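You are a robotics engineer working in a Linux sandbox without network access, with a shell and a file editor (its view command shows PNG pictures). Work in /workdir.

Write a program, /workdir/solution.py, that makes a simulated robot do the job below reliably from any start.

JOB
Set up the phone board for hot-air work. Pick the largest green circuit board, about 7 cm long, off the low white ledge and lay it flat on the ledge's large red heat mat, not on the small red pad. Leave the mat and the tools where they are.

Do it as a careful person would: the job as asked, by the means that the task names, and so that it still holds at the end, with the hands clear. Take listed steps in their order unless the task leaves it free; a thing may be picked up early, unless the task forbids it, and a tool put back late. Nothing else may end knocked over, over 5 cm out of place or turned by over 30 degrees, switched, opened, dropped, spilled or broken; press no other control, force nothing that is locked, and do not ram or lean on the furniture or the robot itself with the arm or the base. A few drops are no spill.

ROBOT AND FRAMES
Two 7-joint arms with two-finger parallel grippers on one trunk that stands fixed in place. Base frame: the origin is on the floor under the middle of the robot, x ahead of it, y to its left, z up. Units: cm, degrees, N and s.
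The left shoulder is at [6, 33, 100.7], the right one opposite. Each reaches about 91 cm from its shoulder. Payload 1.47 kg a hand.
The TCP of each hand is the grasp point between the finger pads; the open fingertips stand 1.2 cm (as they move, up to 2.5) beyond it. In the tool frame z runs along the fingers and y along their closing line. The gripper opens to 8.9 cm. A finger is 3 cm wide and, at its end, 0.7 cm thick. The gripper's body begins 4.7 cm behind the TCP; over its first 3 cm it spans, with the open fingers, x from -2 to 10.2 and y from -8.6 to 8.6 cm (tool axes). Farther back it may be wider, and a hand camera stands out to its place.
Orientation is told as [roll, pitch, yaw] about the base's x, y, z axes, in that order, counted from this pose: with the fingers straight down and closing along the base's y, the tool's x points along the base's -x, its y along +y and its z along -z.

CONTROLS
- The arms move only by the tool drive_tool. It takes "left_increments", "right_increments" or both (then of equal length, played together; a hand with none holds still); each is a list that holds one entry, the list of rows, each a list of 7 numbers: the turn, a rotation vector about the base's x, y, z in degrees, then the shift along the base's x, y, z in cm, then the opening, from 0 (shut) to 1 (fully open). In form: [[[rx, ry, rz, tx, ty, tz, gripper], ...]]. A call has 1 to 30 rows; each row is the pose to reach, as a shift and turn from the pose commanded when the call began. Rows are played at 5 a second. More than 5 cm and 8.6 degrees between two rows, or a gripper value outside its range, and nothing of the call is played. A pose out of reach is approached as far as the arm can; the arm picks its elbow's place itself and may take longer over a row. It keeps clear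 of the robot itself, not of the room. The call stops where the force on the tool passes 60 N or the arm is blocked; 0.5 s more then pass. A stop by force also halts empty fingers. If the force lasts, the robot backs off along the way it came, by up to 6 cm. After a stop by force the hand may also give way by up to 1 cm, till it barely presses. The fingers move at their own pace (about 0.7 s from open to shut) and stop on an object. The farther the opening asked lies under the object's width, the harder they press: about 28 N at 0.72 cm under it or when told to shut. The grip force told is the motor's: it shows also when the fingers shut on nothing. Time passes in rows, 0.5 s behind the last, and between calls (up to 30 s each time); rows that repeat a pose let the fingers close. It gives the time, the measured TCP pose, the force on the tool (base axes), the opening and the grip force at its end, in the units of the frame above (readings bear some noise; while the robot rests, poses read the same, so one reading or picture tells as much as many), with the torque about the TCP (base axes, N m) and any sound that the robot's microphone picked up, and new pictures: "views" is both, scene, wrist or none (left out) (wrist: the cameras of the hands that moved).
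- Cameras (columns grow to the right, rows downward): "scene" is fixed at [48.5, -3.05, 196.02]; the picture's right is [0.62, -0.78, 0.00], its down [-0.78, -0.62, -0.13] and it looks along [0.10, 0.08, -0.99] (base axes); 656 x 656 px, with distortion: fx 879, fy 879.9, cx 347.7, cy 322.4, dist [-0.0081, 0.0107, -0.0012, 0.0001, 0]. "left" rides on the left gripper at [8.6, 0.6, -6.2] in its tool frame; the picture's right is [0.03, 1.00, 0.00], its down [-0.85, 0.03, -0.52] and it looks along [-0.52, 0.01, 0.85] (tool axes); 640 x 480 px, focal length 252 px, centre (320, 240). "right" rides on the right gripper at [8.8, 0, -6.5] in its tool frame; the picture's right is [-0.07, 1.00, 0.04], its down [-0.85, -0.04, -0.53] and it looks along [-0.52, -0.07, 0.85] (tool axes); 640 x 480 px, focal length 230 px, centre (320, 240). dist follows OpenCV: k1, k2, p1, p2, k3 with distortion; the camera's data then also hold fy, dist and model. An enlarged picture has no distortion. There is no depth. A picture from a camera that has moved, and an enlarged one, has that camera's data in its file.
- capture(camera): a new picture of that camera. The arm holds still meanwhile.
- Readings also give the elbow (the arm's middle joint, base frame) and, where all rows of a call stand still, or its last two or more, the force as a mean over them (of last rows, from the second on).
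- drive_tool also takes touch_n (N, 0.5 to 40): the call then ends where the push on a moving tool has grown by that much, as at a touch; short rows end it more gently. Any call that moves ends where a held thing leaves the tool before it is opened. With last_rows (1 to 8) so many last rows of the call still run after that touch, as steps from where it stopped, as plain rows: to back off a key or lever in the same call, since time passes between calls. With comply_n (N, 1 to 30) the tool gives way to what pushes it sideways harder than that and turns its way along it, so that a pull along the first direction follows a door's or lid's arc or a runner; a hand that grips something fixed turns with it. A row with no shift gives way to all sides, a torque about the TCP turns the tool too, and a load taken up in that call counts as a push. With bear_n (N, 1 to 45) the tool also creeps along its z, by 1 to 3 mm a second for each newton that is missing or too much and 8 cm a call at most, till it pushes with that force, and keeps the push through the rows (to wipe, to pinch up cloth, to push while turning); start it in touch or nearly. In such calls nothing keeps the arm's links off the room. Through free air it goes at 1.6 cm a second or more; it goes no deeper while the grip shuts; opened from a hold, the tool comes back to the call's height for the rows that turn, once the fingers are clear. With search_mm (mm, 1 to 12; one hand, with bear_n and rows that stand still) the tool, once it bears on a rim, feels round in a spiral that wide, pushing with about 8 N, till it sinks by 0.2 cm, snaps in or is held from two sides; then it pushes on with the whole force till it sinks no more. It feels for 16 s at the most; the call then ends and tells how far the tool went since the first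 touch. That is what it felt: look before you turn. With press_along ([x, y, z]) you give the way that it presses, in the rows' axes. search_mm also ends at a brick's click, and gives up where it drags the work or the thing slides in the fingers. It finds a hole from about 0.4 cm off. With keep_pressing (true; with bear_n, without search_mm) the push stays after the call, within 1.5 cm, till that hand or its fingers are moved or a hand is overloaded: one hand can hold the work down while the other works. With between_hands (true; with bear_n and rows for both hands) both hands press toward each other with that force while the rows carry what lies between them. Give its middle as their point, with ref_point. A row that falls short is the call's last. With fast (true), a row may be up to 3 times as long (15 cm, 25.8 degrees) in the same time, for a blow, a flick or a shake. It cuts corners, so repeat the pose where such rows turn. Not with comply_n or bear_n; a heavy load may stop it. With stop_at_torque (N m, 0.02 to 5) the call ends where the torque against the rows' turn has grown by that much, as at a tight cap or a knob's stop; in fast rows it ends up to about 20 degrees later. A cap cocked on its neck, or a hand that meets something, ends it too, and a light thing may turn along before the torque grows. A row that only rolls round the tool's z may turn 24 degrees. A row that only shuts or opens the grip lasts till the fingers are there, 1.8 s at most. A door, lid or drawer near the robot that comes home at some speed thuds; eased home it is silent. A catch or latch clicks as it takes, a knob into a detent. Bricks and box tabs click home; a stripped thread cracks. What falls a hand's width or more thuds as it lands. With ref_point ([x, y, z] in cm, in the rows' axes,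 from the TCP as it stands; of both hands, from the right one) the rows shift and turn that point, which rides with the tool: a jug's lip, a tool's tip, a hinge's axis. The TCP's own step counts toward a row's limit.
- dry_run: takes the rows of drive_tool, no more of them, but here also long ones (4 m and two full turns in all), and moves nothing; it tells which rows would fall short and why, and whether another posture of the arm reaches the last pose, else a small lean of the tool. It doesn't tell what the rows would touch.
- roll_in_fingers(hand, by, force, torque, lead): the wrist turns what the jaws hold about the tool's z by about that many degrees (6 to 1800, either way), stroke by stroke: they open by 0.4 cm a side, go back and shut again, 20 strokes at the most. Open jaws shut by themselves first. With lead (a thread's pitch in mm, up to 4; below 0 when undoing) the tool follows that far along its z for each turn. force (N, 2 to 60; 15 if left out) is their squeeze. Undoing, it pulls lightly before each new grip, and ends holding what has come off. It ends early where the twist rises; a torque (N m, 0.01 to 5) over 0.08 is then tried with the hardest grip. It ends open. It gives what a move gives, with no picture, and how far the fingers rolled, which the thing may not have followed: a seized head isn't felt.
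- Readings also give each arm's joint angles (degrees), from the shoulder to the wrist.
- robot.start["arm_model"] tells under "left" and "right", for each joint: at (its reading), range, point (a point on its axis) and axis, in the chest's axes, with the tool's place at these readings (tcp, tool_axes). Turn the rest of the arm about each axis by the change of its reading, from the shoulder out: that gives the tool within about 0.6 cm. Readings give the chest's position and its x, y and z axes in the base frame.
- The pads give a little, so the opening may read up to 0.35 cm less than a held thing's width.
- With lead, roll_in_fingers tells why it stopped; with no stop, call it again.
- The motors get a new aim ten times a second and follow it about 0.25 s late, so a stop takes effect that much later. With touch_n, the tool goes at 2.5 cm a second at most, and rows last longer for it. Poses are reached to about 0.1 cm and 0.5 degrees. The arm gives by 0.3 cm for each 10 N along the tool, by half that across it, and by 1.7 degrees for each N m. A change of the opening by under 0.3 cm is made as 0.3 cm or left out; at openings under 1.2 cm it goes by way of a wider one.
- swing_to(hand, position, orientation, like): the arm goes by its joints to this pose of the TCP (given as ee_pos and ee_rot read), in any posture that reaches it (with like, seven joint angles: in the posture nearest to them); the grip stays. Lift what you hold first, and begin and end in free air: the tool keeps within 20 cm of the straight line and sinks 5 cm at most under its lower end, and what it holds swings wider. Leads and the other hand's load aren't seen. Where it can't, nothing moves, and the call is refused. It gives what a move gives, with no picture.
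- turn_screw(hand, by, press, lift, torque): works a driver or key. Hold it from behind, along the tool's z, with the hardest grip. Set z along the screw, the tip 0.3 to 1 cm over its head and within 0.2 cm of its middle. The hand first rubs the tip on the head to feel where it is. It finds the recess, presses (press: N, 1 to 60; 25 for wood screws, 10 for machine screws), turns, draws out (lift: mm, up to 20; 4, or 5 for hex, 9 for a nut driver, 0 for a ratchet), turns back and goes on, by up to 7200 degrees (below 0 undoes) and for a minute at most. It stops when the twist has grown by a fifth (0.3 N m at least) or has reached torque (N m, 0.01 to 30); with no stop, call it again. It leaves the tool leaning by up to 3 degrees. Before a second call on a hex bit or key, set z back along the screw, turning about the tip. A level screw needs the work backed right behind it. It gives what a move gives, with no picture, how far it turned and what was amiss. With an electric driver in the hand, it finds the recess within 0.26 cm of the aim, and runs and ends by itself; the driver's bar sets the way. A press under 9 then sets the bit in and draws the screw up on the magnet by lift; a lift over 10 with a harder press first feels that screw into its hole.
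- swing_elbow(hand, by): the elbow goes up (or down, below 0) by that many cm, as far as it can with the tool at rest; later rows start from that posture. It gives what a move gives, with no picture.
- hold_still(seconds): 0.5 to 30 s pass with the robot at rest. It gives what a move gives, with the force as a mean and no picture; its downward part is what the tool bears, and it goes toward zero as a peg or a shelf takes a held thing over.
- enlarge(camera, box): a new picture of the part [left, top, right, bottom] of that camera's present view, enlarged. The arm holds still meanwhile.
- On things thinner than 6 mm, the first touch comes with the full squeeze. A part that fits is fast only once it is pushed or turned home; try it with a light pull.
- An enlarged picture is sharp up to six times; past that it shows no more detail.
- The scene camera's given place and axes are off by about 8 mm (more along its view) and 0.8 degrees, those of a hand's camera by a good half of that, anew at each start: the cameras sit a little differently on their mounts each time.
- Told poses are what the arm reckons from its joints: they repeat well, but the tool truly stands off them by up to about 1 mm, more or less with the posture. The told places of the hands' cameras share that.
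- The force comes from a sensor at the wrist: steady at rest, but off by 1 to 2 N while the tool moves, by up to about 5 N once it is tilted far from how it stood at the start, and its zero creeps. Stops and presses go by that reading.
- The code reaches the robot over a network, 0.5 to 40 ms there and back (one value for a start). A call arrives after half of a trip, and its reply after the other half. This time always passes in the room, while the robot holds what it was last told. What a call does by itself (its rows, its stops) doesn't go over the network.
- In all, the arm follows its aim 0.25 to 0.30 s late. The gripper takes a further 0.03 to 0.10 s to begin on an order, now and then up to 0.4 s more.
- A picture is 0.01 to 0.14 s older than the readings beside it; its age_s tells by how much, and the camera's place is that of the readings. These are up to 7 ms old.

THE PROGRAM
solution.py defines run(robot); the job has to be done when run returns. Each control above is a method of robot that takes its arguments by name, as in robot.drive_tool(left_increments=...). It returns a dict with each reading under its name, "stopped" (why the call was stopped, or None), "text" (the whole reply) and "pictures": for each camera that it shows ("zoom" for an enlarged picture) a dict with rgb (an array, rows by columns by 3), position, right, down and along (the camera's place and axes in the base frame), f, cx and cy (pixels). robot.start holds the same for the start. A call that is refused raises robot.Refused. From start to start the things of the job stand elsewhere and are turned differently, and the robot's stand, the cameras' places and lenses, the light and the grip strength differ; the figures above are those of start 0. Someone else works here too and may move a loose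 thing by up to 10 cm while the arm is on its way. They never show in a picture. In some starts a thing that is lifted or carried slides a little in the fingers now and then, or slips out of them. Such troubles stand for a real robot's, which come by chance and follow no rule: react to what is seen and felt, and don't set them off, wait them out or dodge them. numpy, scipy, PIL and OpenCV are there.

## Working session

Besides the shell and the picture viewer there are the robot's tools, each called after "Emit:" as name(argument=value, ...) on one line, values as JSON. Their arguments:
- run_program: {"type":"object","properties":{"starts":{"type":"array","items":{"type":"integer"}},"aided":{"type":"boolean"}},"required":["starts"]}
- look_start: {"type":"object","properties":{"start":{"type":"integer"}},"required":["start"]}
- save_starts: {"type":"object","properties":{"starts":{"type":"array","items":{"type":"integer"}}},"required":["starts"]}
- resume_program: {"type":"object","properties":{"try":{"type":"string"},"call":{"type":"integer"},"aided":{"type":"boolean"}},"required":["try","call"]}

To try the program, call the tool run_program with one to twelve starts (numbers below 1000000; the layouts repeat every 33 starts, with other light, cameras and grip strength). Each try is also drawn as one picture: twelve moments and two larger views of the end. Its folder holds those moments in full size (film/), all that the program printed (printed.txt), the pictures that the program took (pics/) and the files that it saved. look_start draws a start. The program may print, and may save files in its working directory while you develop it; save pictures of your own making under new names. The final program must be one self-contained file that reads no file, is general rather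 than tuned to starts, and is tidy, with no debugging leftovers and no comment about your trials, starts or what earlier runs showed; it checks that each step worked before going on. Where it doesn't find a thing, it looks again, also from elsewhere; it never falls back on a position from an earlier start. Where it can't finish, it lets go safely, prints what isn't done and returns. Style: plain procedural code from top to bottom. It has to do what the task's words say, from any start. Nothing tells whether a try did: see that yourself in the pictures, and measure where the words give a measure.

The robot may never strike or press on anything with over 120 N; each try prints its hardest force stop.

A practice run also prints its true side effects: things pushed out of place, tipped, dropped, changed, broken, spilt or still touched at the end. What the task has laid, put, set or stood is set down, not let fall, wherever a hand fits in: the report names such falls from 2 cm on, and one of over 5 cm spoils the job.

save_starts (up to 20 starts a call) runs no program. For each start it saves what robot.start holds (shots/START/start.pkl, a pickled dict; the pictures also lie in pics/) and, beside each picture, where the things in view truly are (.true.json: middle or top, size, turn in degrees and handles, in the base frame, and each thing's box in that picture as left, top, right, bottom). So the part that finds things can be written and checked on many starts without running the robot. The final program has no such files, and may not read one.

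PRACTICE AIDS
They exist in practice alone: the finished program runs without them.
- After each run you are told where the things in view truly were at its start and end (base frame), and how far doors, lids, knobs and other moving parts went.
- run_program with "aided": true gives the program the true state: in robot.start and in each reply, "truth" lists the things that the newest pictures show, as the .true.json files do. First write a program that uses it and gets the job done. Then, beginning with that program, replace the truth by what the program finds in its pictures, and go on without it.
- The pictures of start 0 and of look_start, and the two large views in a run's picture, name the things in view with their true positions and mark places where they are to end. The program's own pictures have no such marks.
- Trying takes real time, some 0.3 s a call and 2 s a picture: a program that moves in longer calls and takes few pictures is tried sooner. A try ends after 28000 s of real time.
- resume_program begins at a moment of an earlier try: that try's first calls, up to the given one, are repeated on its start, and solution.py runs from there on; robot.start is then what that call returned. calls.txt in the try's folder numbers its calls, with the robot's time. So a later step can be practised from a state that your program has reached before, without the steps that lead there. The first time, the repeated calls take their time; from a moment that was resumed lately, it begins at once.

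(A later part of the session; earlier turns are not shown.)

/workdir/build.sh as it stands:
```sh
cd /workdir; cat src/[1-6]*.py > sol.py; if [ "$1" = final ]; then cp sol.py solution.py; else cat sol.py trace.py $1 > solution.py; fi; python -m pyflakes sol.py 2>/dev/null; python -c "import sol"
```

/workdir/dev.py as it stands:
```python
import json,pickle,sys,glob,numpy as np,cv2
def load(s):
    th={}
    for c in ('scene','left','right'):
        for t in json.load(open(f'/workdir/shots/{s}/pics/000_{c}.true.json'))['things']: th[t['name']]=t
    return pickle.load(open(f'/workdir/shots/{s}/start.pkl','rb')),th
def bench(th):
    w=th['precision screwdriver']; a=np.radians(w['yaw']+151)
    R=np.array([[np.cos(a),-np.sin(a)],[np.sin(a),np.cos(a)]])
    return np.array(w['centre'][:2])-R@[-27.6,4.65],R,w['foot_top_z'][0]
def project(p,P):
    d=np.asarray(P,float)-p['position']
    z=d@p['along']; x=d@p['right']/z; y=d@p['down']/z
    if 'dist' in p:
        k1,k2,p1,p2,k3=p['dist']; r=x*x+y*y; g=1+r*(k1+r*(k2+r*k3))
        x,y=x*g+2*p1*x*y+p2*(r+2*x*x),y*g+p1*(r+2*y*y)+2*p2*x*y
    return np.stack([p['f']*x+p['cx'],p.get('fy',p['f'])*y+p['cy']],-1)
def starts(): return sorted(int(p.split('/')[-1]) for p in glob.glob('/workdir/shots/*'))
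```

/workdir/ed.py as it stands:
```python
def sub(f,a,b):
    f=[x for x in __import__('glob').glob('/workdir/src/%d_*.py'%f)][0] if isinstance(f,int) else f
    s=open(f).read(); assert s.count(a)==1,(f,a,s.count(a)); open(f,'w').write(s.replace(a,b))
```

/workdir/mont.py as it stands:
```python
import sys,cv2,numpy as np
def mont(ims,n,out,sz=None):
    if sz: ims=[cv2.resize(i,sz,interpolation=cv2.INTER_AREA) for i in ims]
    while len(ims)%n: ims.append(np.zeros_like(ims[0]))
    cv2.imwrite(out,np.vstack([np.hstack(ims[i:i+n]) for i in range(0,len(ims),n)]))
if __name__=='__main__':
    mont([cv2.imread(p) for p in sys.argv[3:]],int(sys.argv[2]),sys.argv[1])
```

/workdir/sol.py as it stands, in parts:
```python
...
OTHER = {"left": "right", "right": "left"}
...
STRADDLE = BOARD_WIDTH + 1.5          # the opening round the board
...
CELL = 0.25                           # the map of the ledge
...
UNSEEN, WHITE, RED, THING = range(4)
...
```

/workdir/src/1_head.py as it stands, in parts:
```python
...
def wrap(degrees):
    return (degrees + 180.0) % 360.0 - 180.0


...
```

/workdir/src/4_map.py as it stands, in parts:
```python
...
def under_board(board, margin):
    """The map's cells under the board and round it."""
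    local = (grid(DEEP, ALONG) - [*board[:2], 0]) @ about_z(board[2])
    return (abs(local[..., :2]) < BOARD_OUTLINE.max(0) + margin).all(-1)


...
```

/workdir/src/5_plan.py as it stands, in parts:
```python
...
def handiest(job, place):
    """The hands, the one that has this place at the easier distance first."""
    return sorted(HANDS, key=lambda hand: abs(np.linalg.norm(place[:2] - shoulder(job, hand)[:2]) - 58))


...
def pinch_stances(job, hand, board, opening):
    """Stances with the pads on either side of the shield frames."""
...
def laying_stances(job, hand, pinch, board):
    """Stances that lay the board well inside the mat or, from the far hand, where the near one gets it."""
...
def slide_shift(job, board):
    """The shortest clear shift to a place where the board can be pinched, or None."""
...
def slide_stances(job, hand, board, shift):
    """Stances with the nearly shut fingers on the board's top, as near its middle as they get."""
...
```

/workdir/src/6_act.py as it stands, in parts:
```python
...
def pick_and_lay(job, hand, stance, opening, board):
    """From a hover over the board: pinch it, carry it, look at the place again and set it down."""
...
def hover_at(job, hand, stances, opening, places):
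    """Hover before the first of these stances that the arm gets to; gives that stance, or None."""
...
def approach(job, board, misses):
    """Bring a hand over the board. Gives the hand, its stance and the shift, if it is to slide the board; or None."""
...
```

```bash
cd /workdir && cat src/3*.py src/4*.py
```

```text
# ---------------------------------------------------------------- pictures

def project(picture, points):
    """Pixels of base frame points; what lies behind the camera falls outside."""
    ray = points - picture["position"]
    depth = np.maximum(ray @ picture["along"], 1e-3)
    x = np.clip(ray @ picture["right"] / depth, -3, 3)
    y = np.clip(ray @ picture["down"] / depth, -3, 3)
    k1, k2, p1, p2, k3 = picture.get("dist", np.zeros(5))
    r = np.minimum(x * x + y * y, 1.0)
    gain = 1 + r * (k1 + r * (k2 + r * k3))
    column = x * gain + 2 * p1 * x * y + p2 * (r + 2 * x * x)
    row = y * gain + p1 * (r + 2 * y * y) + 2 * p2 * x * y
    return np.stack([picture["f"] * column + picture["cx"] - 0.5,
                     picture.get("fy", picture["f"]) * row + picture["cy"] - 0.5], -1)


def sample(image, pixels):
    return cv2.remap(image.astype(np.float32), pixels.astype(np.float32), None, cv2.INTER_LINEAR)


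def shot_of(job, hand, picture):
    """A hand camera's picture, with how that hand stood and what of it was in the way."""
    place, axes = tool_pose(job, hand)
    boxes = hand_boxes(job.read[hand + "_gripper_width"])
    if holds(job, hand):
        boxes.append(((-6.0, 3.0), (-2.6, 2.6), (0.0, 2.0)))
    solids = [place + box_points(*box, 2.0) @ axes.T for box in boxes]
    return dict(picture, hand=hand, tcp=place, axes=axes, solids=solids)


def scene_shot(job, picture):
    """The fixed camera's picture, with the arms that were in the way."""
    solids = []
    for hand in HANDS:
        place, axes = tool_pose(job, hand)
        joints = np.array([to_base(job, shoulder(job, hand)), job.read[hand + "_elbow"],
                           place - WRIST_BACK * axes[:, 2], place])
        corners = joints[:, None] + box_points(*[(-7, 7)] * 3, 14)
        solids += [np.vstack(link) for link in zip(corners, corners[1:])]
    return dict(picture, solids=solids)


def take_shot(job, hand):
    return shot_of(job, hand, job.robot.capture(camera=hand)["pictures"][hand])


def camera_offset(shots):
    """How far a hand camera truly sits from its told place, from where it sees its fingers."""
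    y, z = FULL_OPEN / 2, tip_beyond(FULL_OPEN)
    edges = [((1.6, y + 0.68, z - 0.6), (1.6, y + 0.68, z - 2.2), (0, 1, 0)),
             ((1.1, y, z - 0.15), (-1.1, y, z - 0.15), (0, -1, 0)),
             ((-1.5, y, z - 0.6), (-1.5, y, z - 3.0), (0, -1, 0)),
             ((1.5, y + 0.15, z - 0.08), (1.5, y + 0.55, z - 0.08), (0.7, 0, 0.7))]
    outside, inside = (np.vstack([(np.linspace(p, q, 8) + off * np.array(normal)) * [1, side, 1]
                                  for p, q, normal in edges for side in (1, -1)])
                       for off in (0.08, -0.08))
    offset = np.zeros(3)
    for step, count in ((0.1, 14), (0.02, 5)):
        trials = offset + step * (np.indices((2 * count + 1,) * 3).reshape(3, -1).T - count)
        contrast = 0
        for shot in shots:
            light = np.log(cv2.GaussianBlur(shot["rgb"].max(2).astype(np.float32), (0, 0), 0.7) + 60)
            for sign, points in ((1, outside), (-1, inside)):
                points = shot["tcp"] + (points - trials[:, None]) @ shot["axes"].T
                contrast = contrast + sign * sample(light, project(shot, points)).mean(1)
        offset = trials[np.argmax(contrast)]
    return offset


def box_points(x, y, z, spacing):
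    """A lattice of points through the box with these extents."""
    lines = [np.linspace(low, high, int(np.ceil(abs(high - low) / spacing)) + 1) for low, high in (x, y, z)]
    return np.stack(np.meshgrid(*lines), -1).reshape(-1, 3)


def hand_boxes(opening):
    """The gripper as boxes in tool axes: its body, then each side's finger and links."""
    y, z = opening / 2, tip_beyond(opening)
    half = [((-1.6, 1.6), (y, y + 0.7), (z - 4.2, z)),
            ((-0.9, 0.9), (y, y + 1.6), (z - 4.7, z - 1.0)),
            ((-1.4, 1.4), (y, y + 2.4), (z - 5.6, z - 4.2)),
            ((-1.4, 1.4), (2.0, y + 3.5), (z - 6.6, z - 5.6)),
            ((-1.0, 1.0), (2.0, 5.7 + 0.7 * y), (-8.5, z - 6.6))]
    boxes = [((-2.4, 2.4), (-5.3, 5.3), (-8.0, -4.7))]
    return boxes + [(xs, (side * ys[0], side * ys[1]), zs) for xs, ys, zs in half for side in (1, -1)]


def unhidden(shot):
    """The part of a picture that the robot leaves open."""
    clear = np.ones(shot["rgb"].shape[:2], np.uint8)
    for solid in shot["solids"]:
        cv2.fillConvexPoly(clear, cv2.convexHull(np.round(project(shot, solid)).astype(np.int32)), 0)
    return cv2.erode(clear, np.ones((7, 7), np.uint8))


def top_view(job, shot, points):
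    """The colours that a picture shows at a grid of ledge points, and where it shows any."""
    if "hand" in shot:
        shot = dict(shot, position=shot["position"] + shot["axes"] @ job.offset[shot["hand"]])
    pixels = project(shot, to_base(job, points))
    return sample(shot["rgb"], pixels), sample(unhidden(shot), pixels) > 0.99


def grid(a, b, height=0.0):
    return np.stack(np.broadcast_arrays(a[:, None], b[None, :], height), -1)


def pale(colour, seen):
    """Where a top view is white, whatever the light's strength and cast."""
    least, most = colour.min(-1), colour.max(-1)
    plain = seen & (least > 0.68 * most)
    if not plain.any():
        return plain
    return plain & (least > 0.55 * np.percentile(least[plain], 90))


# ---------------------------------------------------------------- the ledge

def fit_front_edge(job, shots, turns, shift, cell):
    """Set the ledge's frame on the line where the white top begins, seen from the robot."""
    reach = shift + 14 + 32 * np.sin(np.radians(turns.max()))
    wide = 34 + (shift + 14) * np.sin(np.radians(turns.max())) * 2
    points = grid(np.arange(-reach, reach, cell), np.arange(-wide, wide, 0.5))
    views = [top_view(job, shot, points) for shot in shots]
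    weight = sum(seen for _, seen in views).ravel()
    white = sum(pale(*view) for view in views).ravel()
    flat = to_base(job, points).reshape(-1, 3)
    distance = np.linalg.norm(job.origin[:2])
    lines = distance + np.arange(-shift, shift, cell)
    bins = distance + np.arange(-shift - 14, shift + 14, cell)
    beyond = bins[:-1] + cell / 2 - lines[:, None]
    edge = np.sign(beyond) * cell * ((abs(beyond) < 4 * cell) / (4 * cell) + (abs(beyond) < 12) / 12)
    best = (-1.0, 0.0, 0.0)
    for turn in job.turn + turns:
        a, b = (flat @ about_z(turn))[:, :2].T
        near = abs(b) < 32
        share = np.histogram(a, bins, weights=white * near)[0] / (np.histogram(a, bins, weights=weight * near)[0] + 60)
        score = edge @ share
        best = max(best, (score.max(), turn, lines[score.argmax()]))
    job.turn = best[1]
    job.origin = about_z(job.turn) @ [best[2], 0, job.origin[2]]



def fit_height(job, pairs):
    """Set the ledge's frame at the height where pictures from two places agree."""
    def mismatch(height):
        points = grid(np.arange(2, 12, CELL), ALONG, height)
        errors = []
        for pair in pairs:
            (one, seen_one), (two, seen_two) = (top_view(job, shot, points) for shot in pair)
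            both = seen_one & seen_two & (pale(one, seen_one) | pale(two, seen_two))
            errors += [abs(np.log((one[both] + 20) / (two[both] + 20))).sum(-1), [3.0]]
        return np.concatenate(errors).mean()

    for reach, step in ((6.0, 0.6), (0.6, 0.1)):
        job.origin[2] += min(np.arange(-reach, reach, step), key=mismatch)


def reddish(colour, seen):
    """Where a top view is strongly red, once the light's cast is taken out."""
    white = pale(colour, seen)
    colour = colour / (np.median(colour[white], axis=0) if white.any() else 200.0)
    return seen & (colour[..., 0] > 1.8 * colour[..., 1:].max(-1) + 0.02)


def darkness(colour, seen, cell):
    """From 0 on bare ground to 1 on dark things. Stains are bright in red, and shadows are wide."""
    light, white, red = colour[..., 0] * seen, pale(colour, seen), reddish(colour, seen)
    if white.any() and red.any():
        light[red] = np.minimum(light[red] / np.median(light[red]), 1) * np.median(light[white])
    window = np.ones((int(1.5 / cell) | 1, int(12 / cell) | 1))
    ground = cv2.dilate(cv2.GaussianBlur(light, (0, 0), 0.2 / cell), window)
    ground = cv2.erode(np.where(seen, ground, np.float32(255)), window)
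    return np.clip((0.8 - light / (ground + 1)) / 0.3, 0, 1) * (seen & ~red)


def disc(radius, cell=CELL):
    return cv2.getStructuringElement(cv2.MORPH_ELLIPSE, (2 * round(radius / cell) + 1,) * 2)


def closed(mask, radius):
    return cv2.morphologyEx(np.uint8(mask), cv2.MORPH_CLOSE, disc(radius)) > 0


def patches(mask, least):
    """The connected parts of a mask from this size on, the largest first."""
    labels, _ = ndimage.label(mask)
    sizes = np.bincount(labels.ravel())[1:] * CELL ** mask.ndim
    return [labels == k + 1 for k in np.argsort(-sizes) if sizes[k] >= least]


def fit_bounds(job, shots):
    """Find the ledge's two ends, the bench's edge over it, and what juts out from the bench."""
    def share(test, points, axis=()):
        views = [top_view(job, shot, points) for shot in shots]
        return sum(test(*view) for view in views).sum(axis) / (sum(seen for _, seen in views).sum(axis) + 0.01)

    ground = share(lambda *view: pale(*view) | reddish(*view), grid(np.arange(1, 14, CELL), ALONG), 0)
    runs = patches(ndimage.binary_closing(ground > 0.6, np.ones(round(9 / CELL))), 30)
    if not runs:
        raise GiveUp("the ledge isn't in sight")
    job.ends = ALONG[runs[0]][[0, -1]]

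    along = np.arange(*job.ends, CELL)
    deep = np.arange(10, 24, 0.1)
    white = share(pale, grid(deep, along, np.mean(BENCH_LIP)), 1)
    job.bench = deep[np.argmax(ndimage.gaussian_filter1d(white, 7, order=2))]

    deep = job.bench - np.arange(-1.75, 4.5, CELL)
    dark = share(lambda *view: view[1] & ~pale(*view) & ~reddish(*view), grid(deep, ALONG, JUT_HEIGHT - 0.5))
    dark = ndimage.uniform_filter(dark, (5, 13)) > 0.5
    jut = ndimage.grey_closing(np.cumprod(dark, 0).sum(0) * CELL - 1.75, round(5 / CELL))
    jut = ndimage.grey_opening(jut, round(7 / CELL))
    job.brow = job.bench - ndimage.maximum_filter1d(np.maximum(jut, 0), round(2 / CELL))


def ledge_view(job, shot, points):
    """A top view without what is off the ledge or hidden by the bench."""
    colour, seen = top_view(job, shot, points)
    seen &= (points[..., 0] > 0.2) & (points[..., 1] > job.ends[0] + 0.3) & (points[..., 1] < job.ends[1] - 0.3)
    eye = to_ledge(job, shot["position"])
    for height in (*BENCH_LIP, JUT_HEIGHT):
        a, b, _ = np.moveaxis(points + (eye - points) * height / eye[2], -1, 0)
        seen &= a + 0.4 < (job.bench if height == BENCH_LIP[0] else np.interp(b, ALONG, job.brow))
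    return colour, seen


def under_board(board, margin):
    """The map's cells under the board and round it."""
    local = (grid(DEEP, ALONG) - [*board[:2], 0]) @ about_z(board[2])
    return (abs(local[..., :2]) < BOARD_OUTLINE.max(0) + margin).all(-1)


def mapped(job, shots):
    """The map with what these pictures show entered in it, each cell from the steepest view of it."""
    ground, points = job.ground.copy(), grid(DEEP, ALONG)
    least_slant = np.full(ground.shape, 2.0)
    for shot in shots:
        colour, seen = ledge_view(job, shot, points)
        thing = (darkness(colour, seen, CELL) > 0.6) | (colour[..., 2] > 1.5 * colour[..., 0])
        eye = to_ledge(job, shot["position"])
        slant = np.linalg.norm(points - eye, axis=-1) / eye[2]
        better = seen & (slant < least_slant) & (points[..., 0] < job.bench)
        ground[better] = np.select([thing, reddish(colour, seen)], [THING, RED], WHITE)[better]
        least_slant[better] = slant[better]
    return ground


def value_at(field, points):
    index = np.round((points[..., :2] - [DEEP[0], ALONG[0]]) / CELL).astype(int)
    return field[np.clip(index[..., 0], 0, len(DEEP) - 1), np.clip(index[..., 1], 0, len(ALONG) - 1)]


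def distance_to(mask):
    mask = np.broadcast_to(mask, (len(DEEP), len(ALONG)))
    return np.minimum(cv2.distanceTransform(np.uint8(~mask), cv2.DIST_L2, 5), 1000) * CELL


def read_map(job, board=None):
    """Tell the mat, which is the largest red patch, from bare ledge and from what is in the way."""
    reds = patches(job.ground == RED, 10)
    if not reds or reds[0].sum() * CELL ** 2 < 110:
        raise GiveUp("the large red mat isn't in sight")
    red = np.any(reds, 0)
    things = closed((job.ground == THING) | closed(red, 1.0) & ~red & (job.ground != UNSEEN), 0.5)
    things = np.any([np.zeros_like(red)] + patches(things, 2.5), 0)
    sheet = np.zeros(red.shape, np.uint8)
    cv2.fillConvexPoly(sheet, cv2.convexHull(cv2.findNonZero(np.uint8(reds[0]))), 1)
    job.mat_depth, job.mat_middle = distance_to(sheet == 0), grid(DEEP, ALONG)[sheet > 0].mean(0)
    job.mat_room = distance_to(~closed(reds[0], 0.5) | things)
    job.bare_room = distance_to(things | red | (job.ground == UNSEEN))
    job.from_things, job.from_red = distance_to(things), distance_to(red)
    deep = DEEP[:, None]
    job.obstacles = [(distance_to(things if board is None else things & ~under_board(board, 0.6)), 0, TOOL_HEIGHT),
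                     (distance_to(red & ~reds[0]), 0, PAD_HEIGHT),
                     (distance_to(deep > job.bench), *BENCH_LIP),
                     (distance_to((deep > job.brow) & (job.brow < job.bench)), BENCH_LIP[1], JUT_HEIGHT),
                     (distance_to(ALONG > job.ends[1] + 10), -100, 100),
                     (distance_to(deep > job.bench + 2.5), BENCH_LIP[1], GEAR_HEIGHT)]


# ---------------------------------------------------------------- the board

def outline_mask(outline, yaw, cell, reach=5.5):
    """An outline, turned and drawn about the middle of a square of cells."""
    half = round(reach / cell)
    mask = np.zeros((4 * (2 * half + 1),) * 2, np.uint8)
    corners = outline @ about_z(yaw)[:2, :2].T / cell + half
    cv2.fillPoly(mask, [np.round(4 * corners[:, ::-1] + 1.5).astype(np.int32)], 1)
    return cv2.resize(mask.astype(np.float32), None, fx=0.25, fy=0.25, interpolation=cv2.INTER_AREA)


def match_board(job, shot, deep, along, yaws):
    """Where a dark, finely patterned patch of the board's outline best stands on bare ground."""
    cell = deep[1] - deep[0]
    points = grid(deep, along, 0.2)
    colour, seen = ledge_view(job, shot, points)
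    covers_mat = seen & ~reddish(colour, seen) & (value_at(job.mat_depth, points) > 0.7)
    solid = cv2.morphologyEx(np.maximum(darkness(colour, seen, cell), covers_mat), cv2.MORPH_CLOSE, disc(0.3, cell))
    light = np.log(colour[..., 1] + 20)
    pattern = cv2.dilate(cv2.morphologyEx(light, cv2.MORPH_TOPHAT, disc(0.45, cell)), disc(0.6, cell))
    tint = cv2.GaussianBlur(colour, (0, 0), 0.1 / cell) + 20
    grey = np.clip(4 * tint.min(-1) / tint.max(-1) - 1.8, 0, 1)
    like = solid * grey * (0.3 + 0.7 * np.clip(pattern / 0.35, 0, 1))
    centre = np.array([shot["cx"], shot["cy"]])
    framed = (abs(project(shot, to_base(job, points)) - centre) < centre - 25).all(-1)

    def mean(value, kernel):
        return cv2.filter2D(np.float32(value * seen), -1, kernel / kernel.sum(), borderType=cv2.BORDER_CONSTANT)

    best = (-np.inf, None)
    for yaw in yaws:
        inside = outline_mask(BOARD_OUTLINE, yaw, cell)
        ring = cv2.dilate(inside, disc(0.6, cell)) - inside
        inside += inside - cv2.erode(inside, disc(0.6, cell))
        score = mean(like, inside) / (0.75 * mean(1, inside) + 0.25) - mean(solid, ring) / (mean(1, ring) + 0.05)
        score[~framed] = -1
        i, j = np.unravel_index(score.argmax(), score.shape)
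        if score[i, j] > best[0]:
            best = (score[i, j], np.array([deep[i], along[j], wrap(yaw)]))
    return best


def board_in(job, shot):
    """How well a picture shows the board, and the board's (a, b, yaw) in it."""
    _, (a, b, yaw) = match_board(job, shot, np.arange(-1, 30, 0.15), np.arange(*job.ends, 0.15), range(0, 360, 12))
    near = np.arange(-8, 8, 0.075)
    return match_board(job, shot, a + near, b + near, yaw + np.arange(-10.5, 11, 1.5))
```

```bash
cd /workdir && cat src/5*.py
```

```text
# ---------------------------------------------------------------- choosing stances

def ledge_spots(job):
    return grid(np.arange(3, job.bench - 2, 1.0), np.arange(*job.ends, 1.0)).reshape(-1, 3)


def board_points(spots, yaw):
    """Points all over a board that lies at each of these spots."""
    x, y = BOARD_OUTLINE.max(0)
    return spots[..., None, :] + box_points((-x, x), (-y, y), (0, 0), 1.0) @ about_z(yaw).T


def leeway(job, hand, spots, angles, opening, limit=1.5):
    """What a hand at each spot has to spare in reach, wrist turn and room, up to a limit."""
    spare = spare_reach(job, hand, spots, angles)
    twist = abs(wrap(angles[0] + angles[2] - bearing(job, hand, spots[:, 0], spots[:, 1])))
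    least = np.min([(spare - 1.5) / 3, np.maximum((44 - spare) / 8, 0.1), (130 - twist) / 30], 0)
    least = np.minimum(least, np.minimum(limit, (115 - abs(angles[0])) / 15))
    parts = [box_points(*box, 1.2) for box in hand_boxes(opening)] + [box_points(*box, 4.0) for box in UPPER_HAND]
    possible = least > 0
    points = spots[possible, None] + (np.vstack(parts) - CORNER) @ hand_axes(*angles).T
    for distance, low, high in job.obstacles:
        gap = np.maximum(np.maximum(low - SKIM - points[..., 2], points[..., 2] - high), 0)
        least[possible] = np.minimum(least[possible], np.hypot(value_at(distance, points), gap).min(-1) - 0.5)
    return least


def handiest(job, place):
    """The hands, the one that has this place at the easier distance first."""
    return sorted(HANDS, key=lambda hand: abs(np.linalg.norm(place[:2] - shoulder(job, hand)[:2]) - 58))


def best_of(spots, angles, spare, merit):
    """The best of the spots with something to spare, as a list of at most one (score, stance)."""
    score = np.where(spare > 0, spare + merit, -np.inf)
    return [(score.max(), np.array([*spots[score.argmax()], *angles]))] if (spare > 0).any() else []


def ranked(options):
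    return [option[1] for option in sorted(options, key=lambda option: -option[0])[:12]]


def look_stances(job, hand, eye, leans):
    """Stances that bring the hand's camera to this place, or as near to it as the arm allows."""
    eyes = eye + np.arange(0, 0.5, 0.03)[:, None] * (shoulder(job, hand) - eye) * [1, 1, 0]
    options = []
    for lean in leans:
        for heading in range(-75, 76, 15):
            angles = (heading, lean, 0)
            spots = eyes - hand_axes(*angles) @ ([8.7, 0.0, -6.3] - CORNER)
            merit = -0.5 * np.linalg.norm(eyes - eye, axis=1) - 0.01 * abs(heading) - 0.02 * abs(lean - leans[0])
            options += best_of(spots, angles, leeway(job, hand, spots, angles, FULL_OPEN), merit)
    return ranked(options)


def pinch_leeway(job, hand, spots, angles, opening, limit):
    """The leeway for a pinch at each spot and for the hover before it."""
    hovers = spots + drawn_back(np.array([0, 0, 0, *angles]))[:3]
    return leeway(job, hand, hovers, angles, STRADDLE, leeway(job, hand, spots, angles, opening, limit))


def pinch_stances(job, hand, board, opening):
    """Stances with the pads on either side of the shield frames."""
    shifts = np.array([0, -0.4, 0.4, -0.8])
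    spots = [*board[:2], 0] + (SHIELDS + shifts[:, None] * [1, 0, 0]) @ about_z(board[2]).T
    options = []
    for heading in wrap(board[2] + np.array([0, 180])):
        for lean in (25, 30, 35, 40):
            spare = pinch_leeway(job, hand, spots, (heading, lean, 0), opening, 0.6)
            options += best_of(spots, (heading, lean, 0), spare, -0.3 * abs(shifts) - 0.02 * abs(lean - 30))
    return ranked(options)


def laying_stances(job, hand, pinch, board):
    """Stances that lay the board well inside the mat or, from the far hand, where the near one gets it."""
    places = ledge_spots(job)
    options = []
    for heading in range(-90, 91, 10):
        angles = (heading, pinch[4], 0)
        spots = places + about_z(heading - pinch[3]) @ [*(pinch[:2] - board[:2]), 0]
        if hand == job.near_hand:
            room = value_at(job.mat_room, board_points(places, heading)).min(-1) - 0.8
            spare = np.minimum(np.minimum(room, value_at(job.mat_depth, places) - MAT_MARGIN), 1.0)
            merit = -0.25 * np.linalg.norm(places - job.mat_middle, axis=1)
        else:
            room = value_at(job.bare_room, board_points(places, heading)).min(-1) - 1.0
            spare = pinch_leeway(job, job.near_hand, spots, (heading, 30, 0), STRADDLE, np.minimum(room, 1.8)) - 0.3
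            merit = -0.02 * np.linalg.norm(spots - pinch[:3], axis=1)
        spare = pinch_leeway(job, hand, spots, angles, STRADDLE, spare)
        options += best_of(spots, angles, spare, merit - 0.002 * abs(heading - pinch[3]) - 0.003 * abs(heading))
    return ranked(options)


def taken_along(board, start, goal):
    """The board's place once the hand has taken it from one stance to another."""
    turn = goal[3] - start[3]
    return np.array([*(goal[:2] + about_z(turn)[:2, :2] @ (board[:2] - start[:2])), board[2] + turn])


def carrying_way(job, start, goal):
    """The held board's way: over the ledge throughout, and only as high as the tools demand."""
    ends = [stance * [1, 1, 0, 1, 1, 1] for stance in (start, goal)]
    lane = [np.array([LANE, *end[1:]]) for end in ends if np.linalg.norm(goal[:2] - start[:2]) > 8]
    way = [ends[0], *lane, ends[1]]
    passed = np.vstack([np.linspace(*leg, 50) for leg in zip(way, way[1:])])
    height = SKIM + (TOOL_HEIGHT if value_at(job.from_things, passed).min() < 5.5 else PAD_HEIGHT)
    return [raised(stance, height) for stance in way]


def slide_shift(job, board):
    """The shortest clear shift to a place where the board can be pinched, or None."""
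    spots, middle = ledge_spots(job), np.array([*board[:2], 0])
    on_mat = value_at(job.mat_depth, middle) > 2
    room = value_at(job.mat_room if on_mat else job.bare_room, board_points(spots, board[2])).min(-1) - 0.8
    spare = np.max([leeway(job, hand, spots, (wrap(board[2] + half), 30, 0), STRADDLE, np.minimum(room, 1.5))
                    for hand in HANDS for half in (0, 180)], 0)
    blocked = ((job.from_things == 0) | (job.from_red == 0) & ~on_mat) & ~under_board(board, 0.3)
    swept = board_points(np.linspace(middle, spots, 10), board[2])
    length = np.linalg.norm(spots - middle, axis=1)
    merit = -0.12 * length - 40 * value_at(blocked, swept).mean((0, 2))
    goals = ranked(best_of(spots, (), np.where(length > 2, spare, 0), merit))
    return goals[0] - middle if goals else None


def slide_stances(job, hand, board, shift):
    """Stances with the nearly shut fingers on the board's top, as near its middle as they get."""
    local = box_points((-2.7, 2.7), (-1.5, 1.5), (0, 0), 0.4)
    spots = [*board[:2], 0.2] + local @ about_z(board[2]).T
    options = []
    for heading in range(-60, 61, 15):
        for lean in (35, 45, 55):
            angles = (heading, lean, 0)
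            spare = leeway(job, hand, spots, angles, NEARLY_SHUT, 0.4)
            spare = leeway(job, hand, spots + shift, angles, NEARLY_SHUT, spare)
            merit = -0.5 * np.linalg.norm(local, axis=1) - 0.002 * abs(heading) - 0.005 * abs(lean - 45)
            options += best_of(spots, angles, spare, merit)
    return ranked(options)
```

```bash
cd /workdir && cat src/6*.py; cat trace.py; cat expbase.py; cat ed.py
```

```text
# ---------------------------------------------------------------- looking

def make_room(job, hand, places):
    """Take the other hand out of this arm's way to these places."""
    idle = OTHER[hand]
    swept = np.vstack([np.linspace(shoulder(job, hand)[:2], place[:2], 20) for place in places])
    now = stance_now(job, idle)
    if np.linalg.norm(swept - now[:2], axis=1).min() > 30 and now[2] > TRAVEL:
        return
    options = []
    for heading in range(-80, 81, 10):
        spots = shoulder(job, idle) * [1, 1, 0] + np.outer([44, 50, 56, 62], about_z(heading)[:, 0]) + [0, 0, 20]
        apart = np.linalg.norm(swept - spots[:, None, :2], axis=-1).min(1)
        merit = 0.3 * np.minimum(apart, 36) - 0.02 * np.linalg.norm(spots - now[:3], axis=1)
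        options += best_of(spots, (heading, 10, 0), leeway(job, idle, spots, (heading, 10, 0), FULL_OPEN), merit)
    go_to_first(job, idle, ranked(options))


def go_to_first(job, hand, stances):
    """Take an empty hand to the first of these stances that it gets to; gives whether there was one."""
    return any(can_follow(job, hand, free_way(job, hand, stance)) and travel(job, hand, stance, FULL_OPEN)
               for stance in stances)


def spot_board(job, shots):
    """The board as the best of these pictures shows it, or None; the map is brought up to date round it."""
    score, board = max((board_in(job, shot) for shot in shots), key=lambda found: found[0])
    if score < 0.45:
        return None
    covered = under_board(board, 1.0)
    job.ground = np.where(covered, job.ground, mapped(job, shots))
    read_map(job, board)
    return board


def survey(job, height):
    """Measure and map the ledge from two places with each hand; gives the board if it shows."""
    job.turn, job.origin = 0.0, np.array(LEDGE_GUESS)
    fit_front_edge(job, job.overview, np.arange(-70.0, 71, 2), 30, 0.5)
    pairs = []
    for hand in HANDS:
        pair = []
        for b in (12, 29):
            eye = np.array([8, SIDE[hand] * b, height])
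            make_room(job, hand, [eye])
            go_to_first(job, hand, look_stances(job, hand, eye, (20, 10, 30, 40)))
            pair.append(take_shot(job, hand))
        job.overview += pair
        job.offset[hand] = camera_offset([shot for shot in job.overview if shot.get("hand") == hand])
        pairs.append(pair)
    shots = pairs[0] + pairs[1]
    fit_height(job, pairs)
    fit_front_edge(job, shots, np.arange(-6, 6.1, 0.25), 5, 0.2)
    fit_bounds(job, shots)
    job.ground = np.full((len(DEEP), len(ALONG)), UNSEEN)
    job.ground = mapped(job, shots)
    read_map(job)
    job.near_hand = min(HANDS, key=lambda hand: np.linalg.norm(job.mat_middle - shoulder(job, hand)))
    board = spot_board(job, shots)
    if board is not None:
        job.ground[under_board(board, 1.0) & (job.ground == THING)] = WHITE
        read_map(job, board)
    return board


def search(job, near):
    """Look for the board from above and, lower down, under the bench; nearest to this b first."""
    for b in [near] + sorted(np.linspace(job.ends[0] + 10, job.ends[1] - 14, 4), key=lambda b: abs(b - near)):
        for a, height, leans in ((7, 24, (20, 10, 30, 40)), (-5, 17, (55, 45, 35))):
            eye = np.array([a, min(b, job.ends[1] - 10), height])
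            hand = handiest(job, eye)[0]
            make_room(job, hand, [eye])
            go_to_first(job, hand, look_stances(job, hand, eye, leans))
            board = spot_board(job, [take_shot(job, hand)])
            if board is not None:
                return board
    raise GiveUp("the board isn't to be seen on the ledge")


def lies_on_mat(job, board):
    """Whether the board is well inside the mat's edges and rests on no tool."""
    middle = np.array([*board[:2], 0])
    points = board_points(middle, board[2])
    return (value_at(job.mat_depth, middle) > MAT_MARGIN - 0.3 and value_at(job.mat_depth, points).min() > 0
            and value_at(job.from_things, points).min() > 0.8)


# ---------------------------------------------------------------- handling the board

def touch_down(job, hand):
    """Lower the hand till it touches; gives whether it did."""
    stance = stance_now(job, hand)
    return bool(move(job, hand, [raised(stance, -min(stance[2] + 1.2, 5))], step=0.2, touch_n=3))


def come_down(job, hand, stance):
    """Bring the fingers in from their hover and down to a touch; gives whether nothing was in the way."""
    return not move(job, hand, [raised(stance, SKIM)], step=0.5, touch_n=5) and touch_down(job, hand)


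def draw_back(job, hand):
    stance = stance_now(job, hand)
    move(job, hand, [raised(stance, SKIM), drawn_back(stance)], step=0.7)


def let_go(job, hand):
    """Set down what the hand holds, open it and draw it back."""
    if holds(job, hand):
        touch_down(job, hand)
    drive(job, hand, [[0] * 6 + [max(LANDING, job.read[hand + "_gripper_width"] + 0.6)]] * 4)
    draw_back(job, hand)


def pinch(job, hand):
    """Bear on the board, so that the pads can't ride over its frames, and squeeze; gives whether it is held."""
    for openings in ([job.opening[hand]] * 5 + [SQUEEZE] * 6, [SQUEEZE] * 6):
        stopped = drive(job, hand, [[0] * 6 + [opening] for opening in openings], bear_n=15, press_along=[0, 0, -1])
        if not stopped or job.read[hand + "_gripper_width"] < SQUEEZE + 0.25:
            break
    return holds(job, hand)


def carry(job, hand, way):
    """Take the held board through these stances; gives whether it is still held at their end."""
    return all(not move(job, hand, part, step) and holds(job, hand) for part, step in ((way[:1], 0.4), (way[1:], 2.0)))


def first_way(job, hand, start, board):
    """The best way to lay the board from this stance that the arm can follow, or None."""
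    ways = (carrying_way(job, start, goal) for goal in laying_stances(job, hand, start, board))
    return next((way for way in ways if can_follow(job, hand, [start, *way, raised(way[-1], -way[-1][2])])), None)


def pick_and_lay(job, hand, stance, opening, board):
    """From a hover over the board: pinch it, carry it, look at the place again and set it down."""
    way = first_way(job, hand, stance, board)
    if way is None:
        return
    job.opening[hand] = opening
    if come_down(job, hand, stance) and pinch(job, hand) and carry(job, hand, way) and hand == job.near_hand:
        job.ground = mapped(job, [take_shot(job, hand)])
        read_map(job)
        board = taken_along(board, stance, way[-1])
        if not lies_on_mat(job, board):
            carry(job, hand, first_way(job, hand, way[-1], board) or [])
    let_go(job, hand)


def slide(job, hand, stance, shift):
    """From a hover over the board: bear on its top and draw it along."""
    if come_down(job, hand, stance):
        for part in [shift / 2] * 2:
            shifts = np.linspace(0, about_z(job.turn) @ part, min(int(np.linalg.norm(part) / 0.3) + 2, 27))
            rows = [[0, 0, 0, *step, job.opening[hand]] for step in [shifts[0]] * 2 + list(shifts)]
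            if drive(job, hand, rows, bear_n=4, press_along=[0, 0, -1]):
                break
    draw_back(job, hand)


def hover_at(job, hand, stances, opening, places):
    """Hover before the first of these stances that the arm gets to; gives that stance, or None."""
    if stances:
        make_room(job, hand, places + stances[:1])
    for stance in stances:
        way = free_way(job, hand, drawn_back(stance)) + [stance]
        if can_follow(job, hand, way) and travel(job, hand, drawn_back(stance), opening):
            return stance
    return None


def approach(job, board, misses):
    """Bring a hand over the board. Gives the hand, its stance and the shift, if it is to slide the board; or None."""
    for hand in (job.near_hand, OTHER[job.near_hand]) if misses % 4 < 3 else ():
        stances = pinch_stances(job, hand, board, (28, 32, 24)[misses % 4])
        goals = laying_stances(job, hand, stances[0]) if stances else []
        stance = hover_at(job, hand, stances, STRADDLE, goals[:1]) if goals else None
        if stance is not None:
            return hand, stance, None
    shift = slide_shift(job, board)
    for hand in handiest(job, board) if shift is not None else ():
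        stance = hover_at(job, hand, slide_stances(job, hand, board, shift), 1.4, [])
        if stance is not None:
            return hand, stance, shift
    return None


# ---------------------------------------------------------------- the job

def lay_board_on_mat(job):
    pictures = job.robot.start["pictures"]
    job.overview = [scene_shot(job, pictures["scene"])] + [shot_of(job, hand, pictures[hand]) for hand in HANDS]
    for hand in HANDS:
        ready_hand(job, hand)
    try:
        board = survey(job, 26)
    except GiveUp:
        job.overview.append(scene_shot(job, job.robot.capture(camera="scene")["pictures"]["scene"]))
        board = survey(job, 36)

    misses, last_b = 0, 0.0
    for _ in range(40):
        if board is None:
            board = search(job, last_b)
        last_b = board[1]
        if lies_on_mat(job, board):
            eye = np.array([LANE, min(last_b, job.ends[1] - 10), 28])
            go_to_first(job, job.near_hand, look_stances(job, job.near_hand, eye, (20, 10, 30, 40)))
            board = spot_board(job, [take_shot(job, job.near_hand)])
            if board is not None and lies_on_mat(job, board):
                return
            continue

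        plan = approach(job, board, misses)
        if plan is None:
            if misses >= 8:
                raise GiveUp("neither hand gets at the board where it lies")
            board, misses = None, misses + 1
            continue
        hand, stance, shift = plan
        aimed_at, board = board, spot_board(job, [take_shot(job, hand)])
        if board is None and shift is not None:
            board = aimed_at
        if board is None:
            continue
        off = np.array([*(board - aimed_at)[:2], 0, wrap(2 * (board[2] - aimed_at[2])) / 2, 0, 0])
        if np.linalg.norm(off[:2]) > 0.6 or abs(off[3]) > 7:
            continue

        if shift is None:
            pick_and_lay(job, hand, stance + off)
        else:
            slide(job, hand, stance, shift)
        board, last_b = spot_board(job, [take_shot(job, hand)]), stance_now(job, hand)[1]
        moved = board is None or np.linalg.norm((board - aimed_at)[:2]) > 1.5
        misses = 0 if moved else misses + 1
    raise GiveUp("the board kept slipping from the fingers")


def run(robot):
    job = SimpleNamespace(robot=robot, read=dict(robot.start), turn=0.0, origin=np.array(LEDGE_GUESS),
                          offset={hand: np.zeros(3) for hand in HANDS}, opening=dict.fromkeys(HANDS, FULL_OPEN),
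                          obstacles=[])
    try:
        lay_board_on_mat(job)
        print("The board lies flat on the large red mat.")
    except (GiveUp, robot.Refused) as reason:
        print("Not done: the board isn't laid on the mat, because %s." % reason)
        for hand in HANDS:
            if to_ledge(job, tool_pose(job, hand)[0])[2] < TRAVEL:
                let_go(job, hand)


import pickle as _pk, time as _tm
_L=[]; _S=[]
def _f(x):
    if isinstance(x,np.ndarray): return str(np.round(x,1).tolist()) if x.size<8 else 'arr'
    if isinstance(x,(float,np.floating)): return '%.2f'%x
    if isinstance(x,tuple): return '('+' '.join(map(_f,x))+')'
    if isinstance(x,list): return '[%d]'%len(x)+(_f(x[-1]) if x else '')
    if isinstance(x,(dict,SimpleNamespace)): return ''
    return str(x)[:70]
def _w(n):
    f=globals()[n]
    def g(*a,**k):
        t=_tm.process_time(); r=f(*a,**k); job=a[0]; ex=''
        globals()['_J']=job
        if n=='take_shot': _S.append(r); return r
        if n in ('can_follow','travel') and r or n=='lies_on_mat' and not r: return r
        if n=='board_in' and not hasattr(job,'near_hand'): return r
        if n=='drive':
            if not r and 'bear_n' not in k: return r
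            ex='w %.2f/%.2f f %.1f at %s F %s'%(job.opening[a[1]],job.read[a[1]+'_gripper_width'],job.read[a[1]+'_grasp_force'],np.round(stance_now(job,a[1])[:3],2).tolist(),np.round(job.read[a[1]+'_force'])); a=a[:2]; r0=r and r[r.find('(')+11:][:28]
        if n=='carry': ex='f %.1f'%job.read[a[1]+'_grasp_force']
        if n=='travel': ex='elbow %s'%np.round(to_ledge(job,job.read[a[1]+'_elbow']))
        if n=='board_in': ex='shot %d'%(len(_S)-1)
        if n=='survey': ex='z %.2f turn %.1f ends %s bench %.1f'%(job.origin[2],job.turn,job.ends,job.bench)
        _L.append('%5.1f %s %s -> %s %s'%(job.read['time'],n,' '.join(map(_f,a[1:])),_f(r0 if n=='drive' else r),ex)); return r
    globals()[n]=g
for _n in 'take_shot can_follow drive travel board_in survey search lies_on_mat pinch carry approach slide_shift'.split(): _w(_n)
_run=run
def run(robot):
    try: _run(robot)
    finally:
        open('log.txt','w').write('\n'.join(_L)+'\n')
        d={k:v for k,v in vars(_J).items() if k!='robot'}
        _pk.dump(dict(job=d,shots=_S),open('data.pkl','wb'))

def _truth(job,hand):
    for c in (hand,'scene'):
        r=job.robot.capture(camera=c); o=[t for t in r.get('truth',[]) if t['name']=='donor board']
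        if o: return np.array([*to_ledge(job,o[0]['centre']),o[0]['yaw']-job.turn]).round(2)
def _st(job,hand,tag):
    print(tag,stance_now(job,hand).round(2).tolist()[:4],'w',job.read[hand+'_gripper_width'],'f',job.read[hand+'_grasp_force'],'F',job.read[hand+'_force'],(job.read['stopped'] or '')[:60])
def _resume(job,run):
    D=_pk.load(open('/workdir/runs/%s/data.pkl'%run,'rb'))['job']; rd=dict(D['read']); rd.update(job.robot.start)
    vars(job).update(D); job.read=rd
    for h in HANDS: job.opening[h]=rd[h+'_gripper_width']
def sub(f,a,b):
    f=[x for x in __import__('glob').glob('/workdir/src/%d_*.py'%f)][0] if isinstance(f,int) else f
    s=open(f).read(); assert s.count(a)==1,(f,a,s.count(a)); open(f,'w').write(s.replace(a,b))
```

View /workdir/start0/pics/000_scene.png

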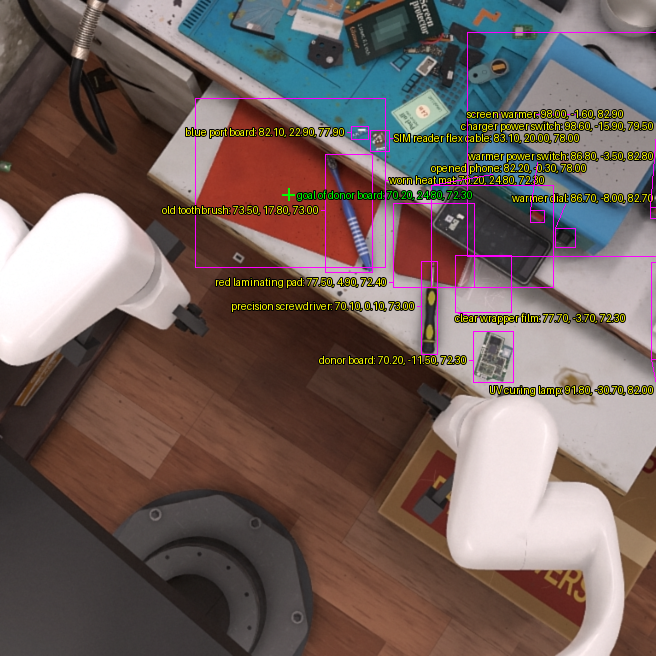

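```bash
cd /workdir; cat exp8.py; cat dbg.py; cat t9.py | head -50
```

```text
def _truth(job,hand):
    for c in (hand,'scene'):
        r=job.robot.capture(camera=c); o=[t for t in r.get('truth',[]) if t['name']=='donor board']
        if o: return np.array([*to_ledge(job,o[0]['centre']),o[0]['yaw']-job.turn]).round(2)
def _st(job,hand,tag):
    print(tag,stance_now(job,hand).round(2).tolist()[:4],'w',job.read[hand+'_gripper_width'],'f',job.read[hand+'_grasp_force'],'F',job.read[hand+'_force'],(job.read['stopped'] or '')[:60])
def _resume(job,run):
    D=_pk.load(open('/workdir/runs/%s/data.pkl'%run,'rb'))['job']; rd=dict(D['read']); rd.update(job.robot.start)
    vars(job).update(D); job.read=rd
    for h in HANDS: job.opening[h]=rd[h+'_gripper_width']
def trial(job,hand,lean,bear,cmd,off,ey,eh,w0,home):
    b=_truth(job,hand); yaw=b[3]
    h=wrap(2*(yaw-HB))/2+HB+eh
    st=np.array([*([*b[:2],0]+about_z(yaw)@[off,.15+ey,0]),h,lean,0]); job.opening[hand]=w0
    move(job,hand,[raised(st,1.0)]*3); touch_down(job,hand)
    B=dict(bear_n=bear,press_along=[0,0,-1])
    R=lambda:'%.2f:%.0f'%(job.read[hand+'_gripper_width'],job.read[hand+'_grasp_force'])
    out=['l%d b%d c%.1f x%.1f y%.1f h%d w%.1f |'%(lean,bear,cmd,off,ey,eh,w0)]
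    for k in range(4):
        q=drive(job,hand,[[0]*6+[w] for w in [w0]*5*(k==0)+[cmd]*6],**B)
        out+=[R()+('!'+q[q.find(')')+7:][:5] if q else '')]
        if not q or job.read[hand+'_gripper_width']<3.1: break
    held=lambda:job.read[hand+'_grasp_force']>1.5 and job.read[hand+'_gripper_width']>2.5
    if held():
        move(job,hand,[raised(st,1.0)],step=.4); out+=['lift',R()]
        hs=np.array([*home[:2],1,h+np.clip(wrap(2*(home[2]-yaw))/2,-20,20),lean,0])
        for k in range(1):
            if held(): move(job,hand,[hs+[0,d,0,0,0,0] for d in (0,-4,0,-4,0)],step=2); out+=[R()]
    out+=['OK' if held() else 'FAIL']
    if held(): touch_down(job,hand)
    drive(job,hand,[[0]*6+[w0]]*2); move(job,hand,[raised(stance_now(job,hand),1)])
    print(*out,file=open('exp.txt','a'))

def lay_board_on_mat(job):
    global HB
    pictures = job.robot.start["pictures"]
    job.overview = [scene_shot(job, pictures["scene"])] + [shot_of(job, hand, pictures[hand]) for hand in HANDS]
    for hand in HANDS: ready_hand(job, hand)
    board = survey(job, 26); job.near_hand="right"; hand=job.near_hand; st=hover_at(job,hand,pinch_stances(job,hand,board,28),4,[]); HB=st[3]
    for t in TRIALS: trial(job,hand,*t,(7,board[1]-6,board[2]))
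TRIALS=[(l,b,2.8,-.8,0,0,4.0) for k in range(2) for l in (28,40) for b in (9,12,16,20)]+[(l,b,2.8,-.8,0,0,5.4) for l in (28,40) for b in (10,16)]
import pickle,sys
from sol import *
from mont import mont
def load(r):
    D=pickle.load(open(f'runs/{r}/data.pkl','rb')); [x.setdefault('solids',[x['tcp']+box_points(*b,2.)@x['axes'].T for b in x.get('boxes',[])]) for x in D['shots']]; return SimpleNamespace(**D['job']),D['shots']
if __name__=='__main__':
    ims=[]
    for a in sys.argv[1:]:
        r,i=a.split(':'); job,S=load(r); x=S[int(i)]
        sc,p=board_in(job,x); print(a,round(float(sc),2),p.round(1))
        im=x['rgb'][...,::-1].copy(); m=unhidden(dict(x,position=x['position']+x['axes']@job.offset[x['hand']]))
        cv2.drawContours(im,cv2.findContours(1-m,cv2.RETR_LIST,cv2.CHAIN_APPROX_NONE)[0],-1,(0,255,0),1)
        n=np.arange(-9,9,.075); c,s=ledge_view(job,x,grid(p[0]+n,p[1]+n,.2))
        t=(c*(.3+.7*s[...,None]))[::-1,::-1,::-1].astype(np.uint8); d=cv2.cvtColor(np.uint8(255*darkness(c,s,.075)*~reddish(c,s))[::-1,::-1],cv2.COLOR_GRAY2BGR)
        ims.append(np.hstack([im,np.vstack([t,d])]))
    mont(ims,2,'m1.png')
from sol import *
import dev
for s in dev.starts():
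    st,th=dev.load(s)
    job=SimpleNamespace(read=dict(st), turn=0.0, origin=np.array([55, 0.0, LEDGE_GUESS]),offset={hand: np.zeros(3) for hand in HANDS}, opening=dict.fromkeys(HANDS, FULL_OPEN),obstacles=[])
    P=st['pictures']; fs={h:shot_of(job,h,P[h]) for h in HANDS}
    fit_front_edge(job,[scene_shot(job,P['scene']),*fs.values()],np.arange(-70.,71,2),30,.5)
    b=th['donor board']
    print(s,job.turn,round(np.linalg.norm(job.origin[:2])),to_ledge(job,b['centre']).round(1),round(b['yaw']-job.turn),'sd',to_ledge(job,th['precision screwdriver']['centre']).round(1)[:2], b.get('size'))
```

```bash
cd /workdir && cat > e.py <<'EOF'
from ed import sub
sub(6,'''    """Bring a hand over the board. Gives the hand, its stance and the shift, if it is to slide the board; or None."""
    for hand in (job.near_hand, OTHER[job.near_hand]) if misses % 4 < 3 else ():
        stances = pinch_stances(job, hand, board, (28, 32, 24)[misses % 4])
        goals = laying_stances(job, hand, stances[0]) if stances else []
        stance = hover_at(job, hand, stances, STRADDLE, goals[:1]) if goals else None
        if stance is not None:
            return hand, stance, None
    shift = slide_shift(job, board)
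    for hand in handiest(job, board) if shift is not None else ():
        stance = hover_at(job, hand, slide_stances(job, hand, board, shift), 1.4, [])
        if stance is not None:
            return hand, stance, shift
    return None
''','''    """Bring a hand over the board to pinch it; gives the hand, its stance and no shift, or None."""
    for hand in (job.near_hand, OTHER[job.near_hand]):
        stances = pinch_stances(job, hand, board, opening)
        goals = laying_stances(job, hand, stances[0], board) if stances else []
        stance = hover_at(job, hand, stances, STRADDLE, goals[:1]) if goals else None
        if stance is not None:
            return hand, stance, None
    return None


def hover_to_slide(job, board):
    """Bring a hand over the board to slide it; gives the hand, its stance and the shift, or None."""
    shift = slide_shift(job, board)
    for hand in handiest(job, board) if shift is not None else ():
        stance = hover_at(job, hand, slide_stances(job, hand, board, shift), NEARLY_SHUT, [])
        if stance is not None:
            return hand, stance, shift
    return None
''')
sub(6,'def approach(job, board, misses):','def hover_to_pinch(job, board, opening):')
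sub(6,'''        plan = approach(job, board, misses)
''','''        opening = STRADDLE if misses % 2 else LANDING
        pinchable = misses % 4 != (0 if propped(job, board) else 3)
        plan = pinchable and hover_to_pinch(job, board, opening) or hover_to_slide(job, board)
''')
sub(6,'''        off = np.array([*(board - aimed_at)[:2], 0, wrap(2 * (board[2] - aimed_at[2])) / 2, 0, 0])
''','''        off = np.array([*(board - aimed_at)[:2], 0, wrap(board[2] - aimed_at[2]), 0, 0])
''')
sub(6,'pick_and_lay(job, hand, stance + off)','pick_and_lay(job, hand, stance + off, opening, board)')
sub(6,'''def lies_on_mat(job, board):''','''def propped(job, board):
    """Whether the board has come to lie on a tool."""
    return (job.ground[under_board(board, 0)] == THING).sum() * CELL ** 2 > 0.8


def lies_on_mat(job, board):''')
sub('trace.py','pinch carry approach slide_shift','pinch carry hover_to_pinch hover_to_slide propped')
sub('trace.py',"or n=='lies_on_mat' and not r","or n in ('lies_on_mat','propped') and not r")
EOF
python e.py && sh build.sh
```

```text
(no output)
```

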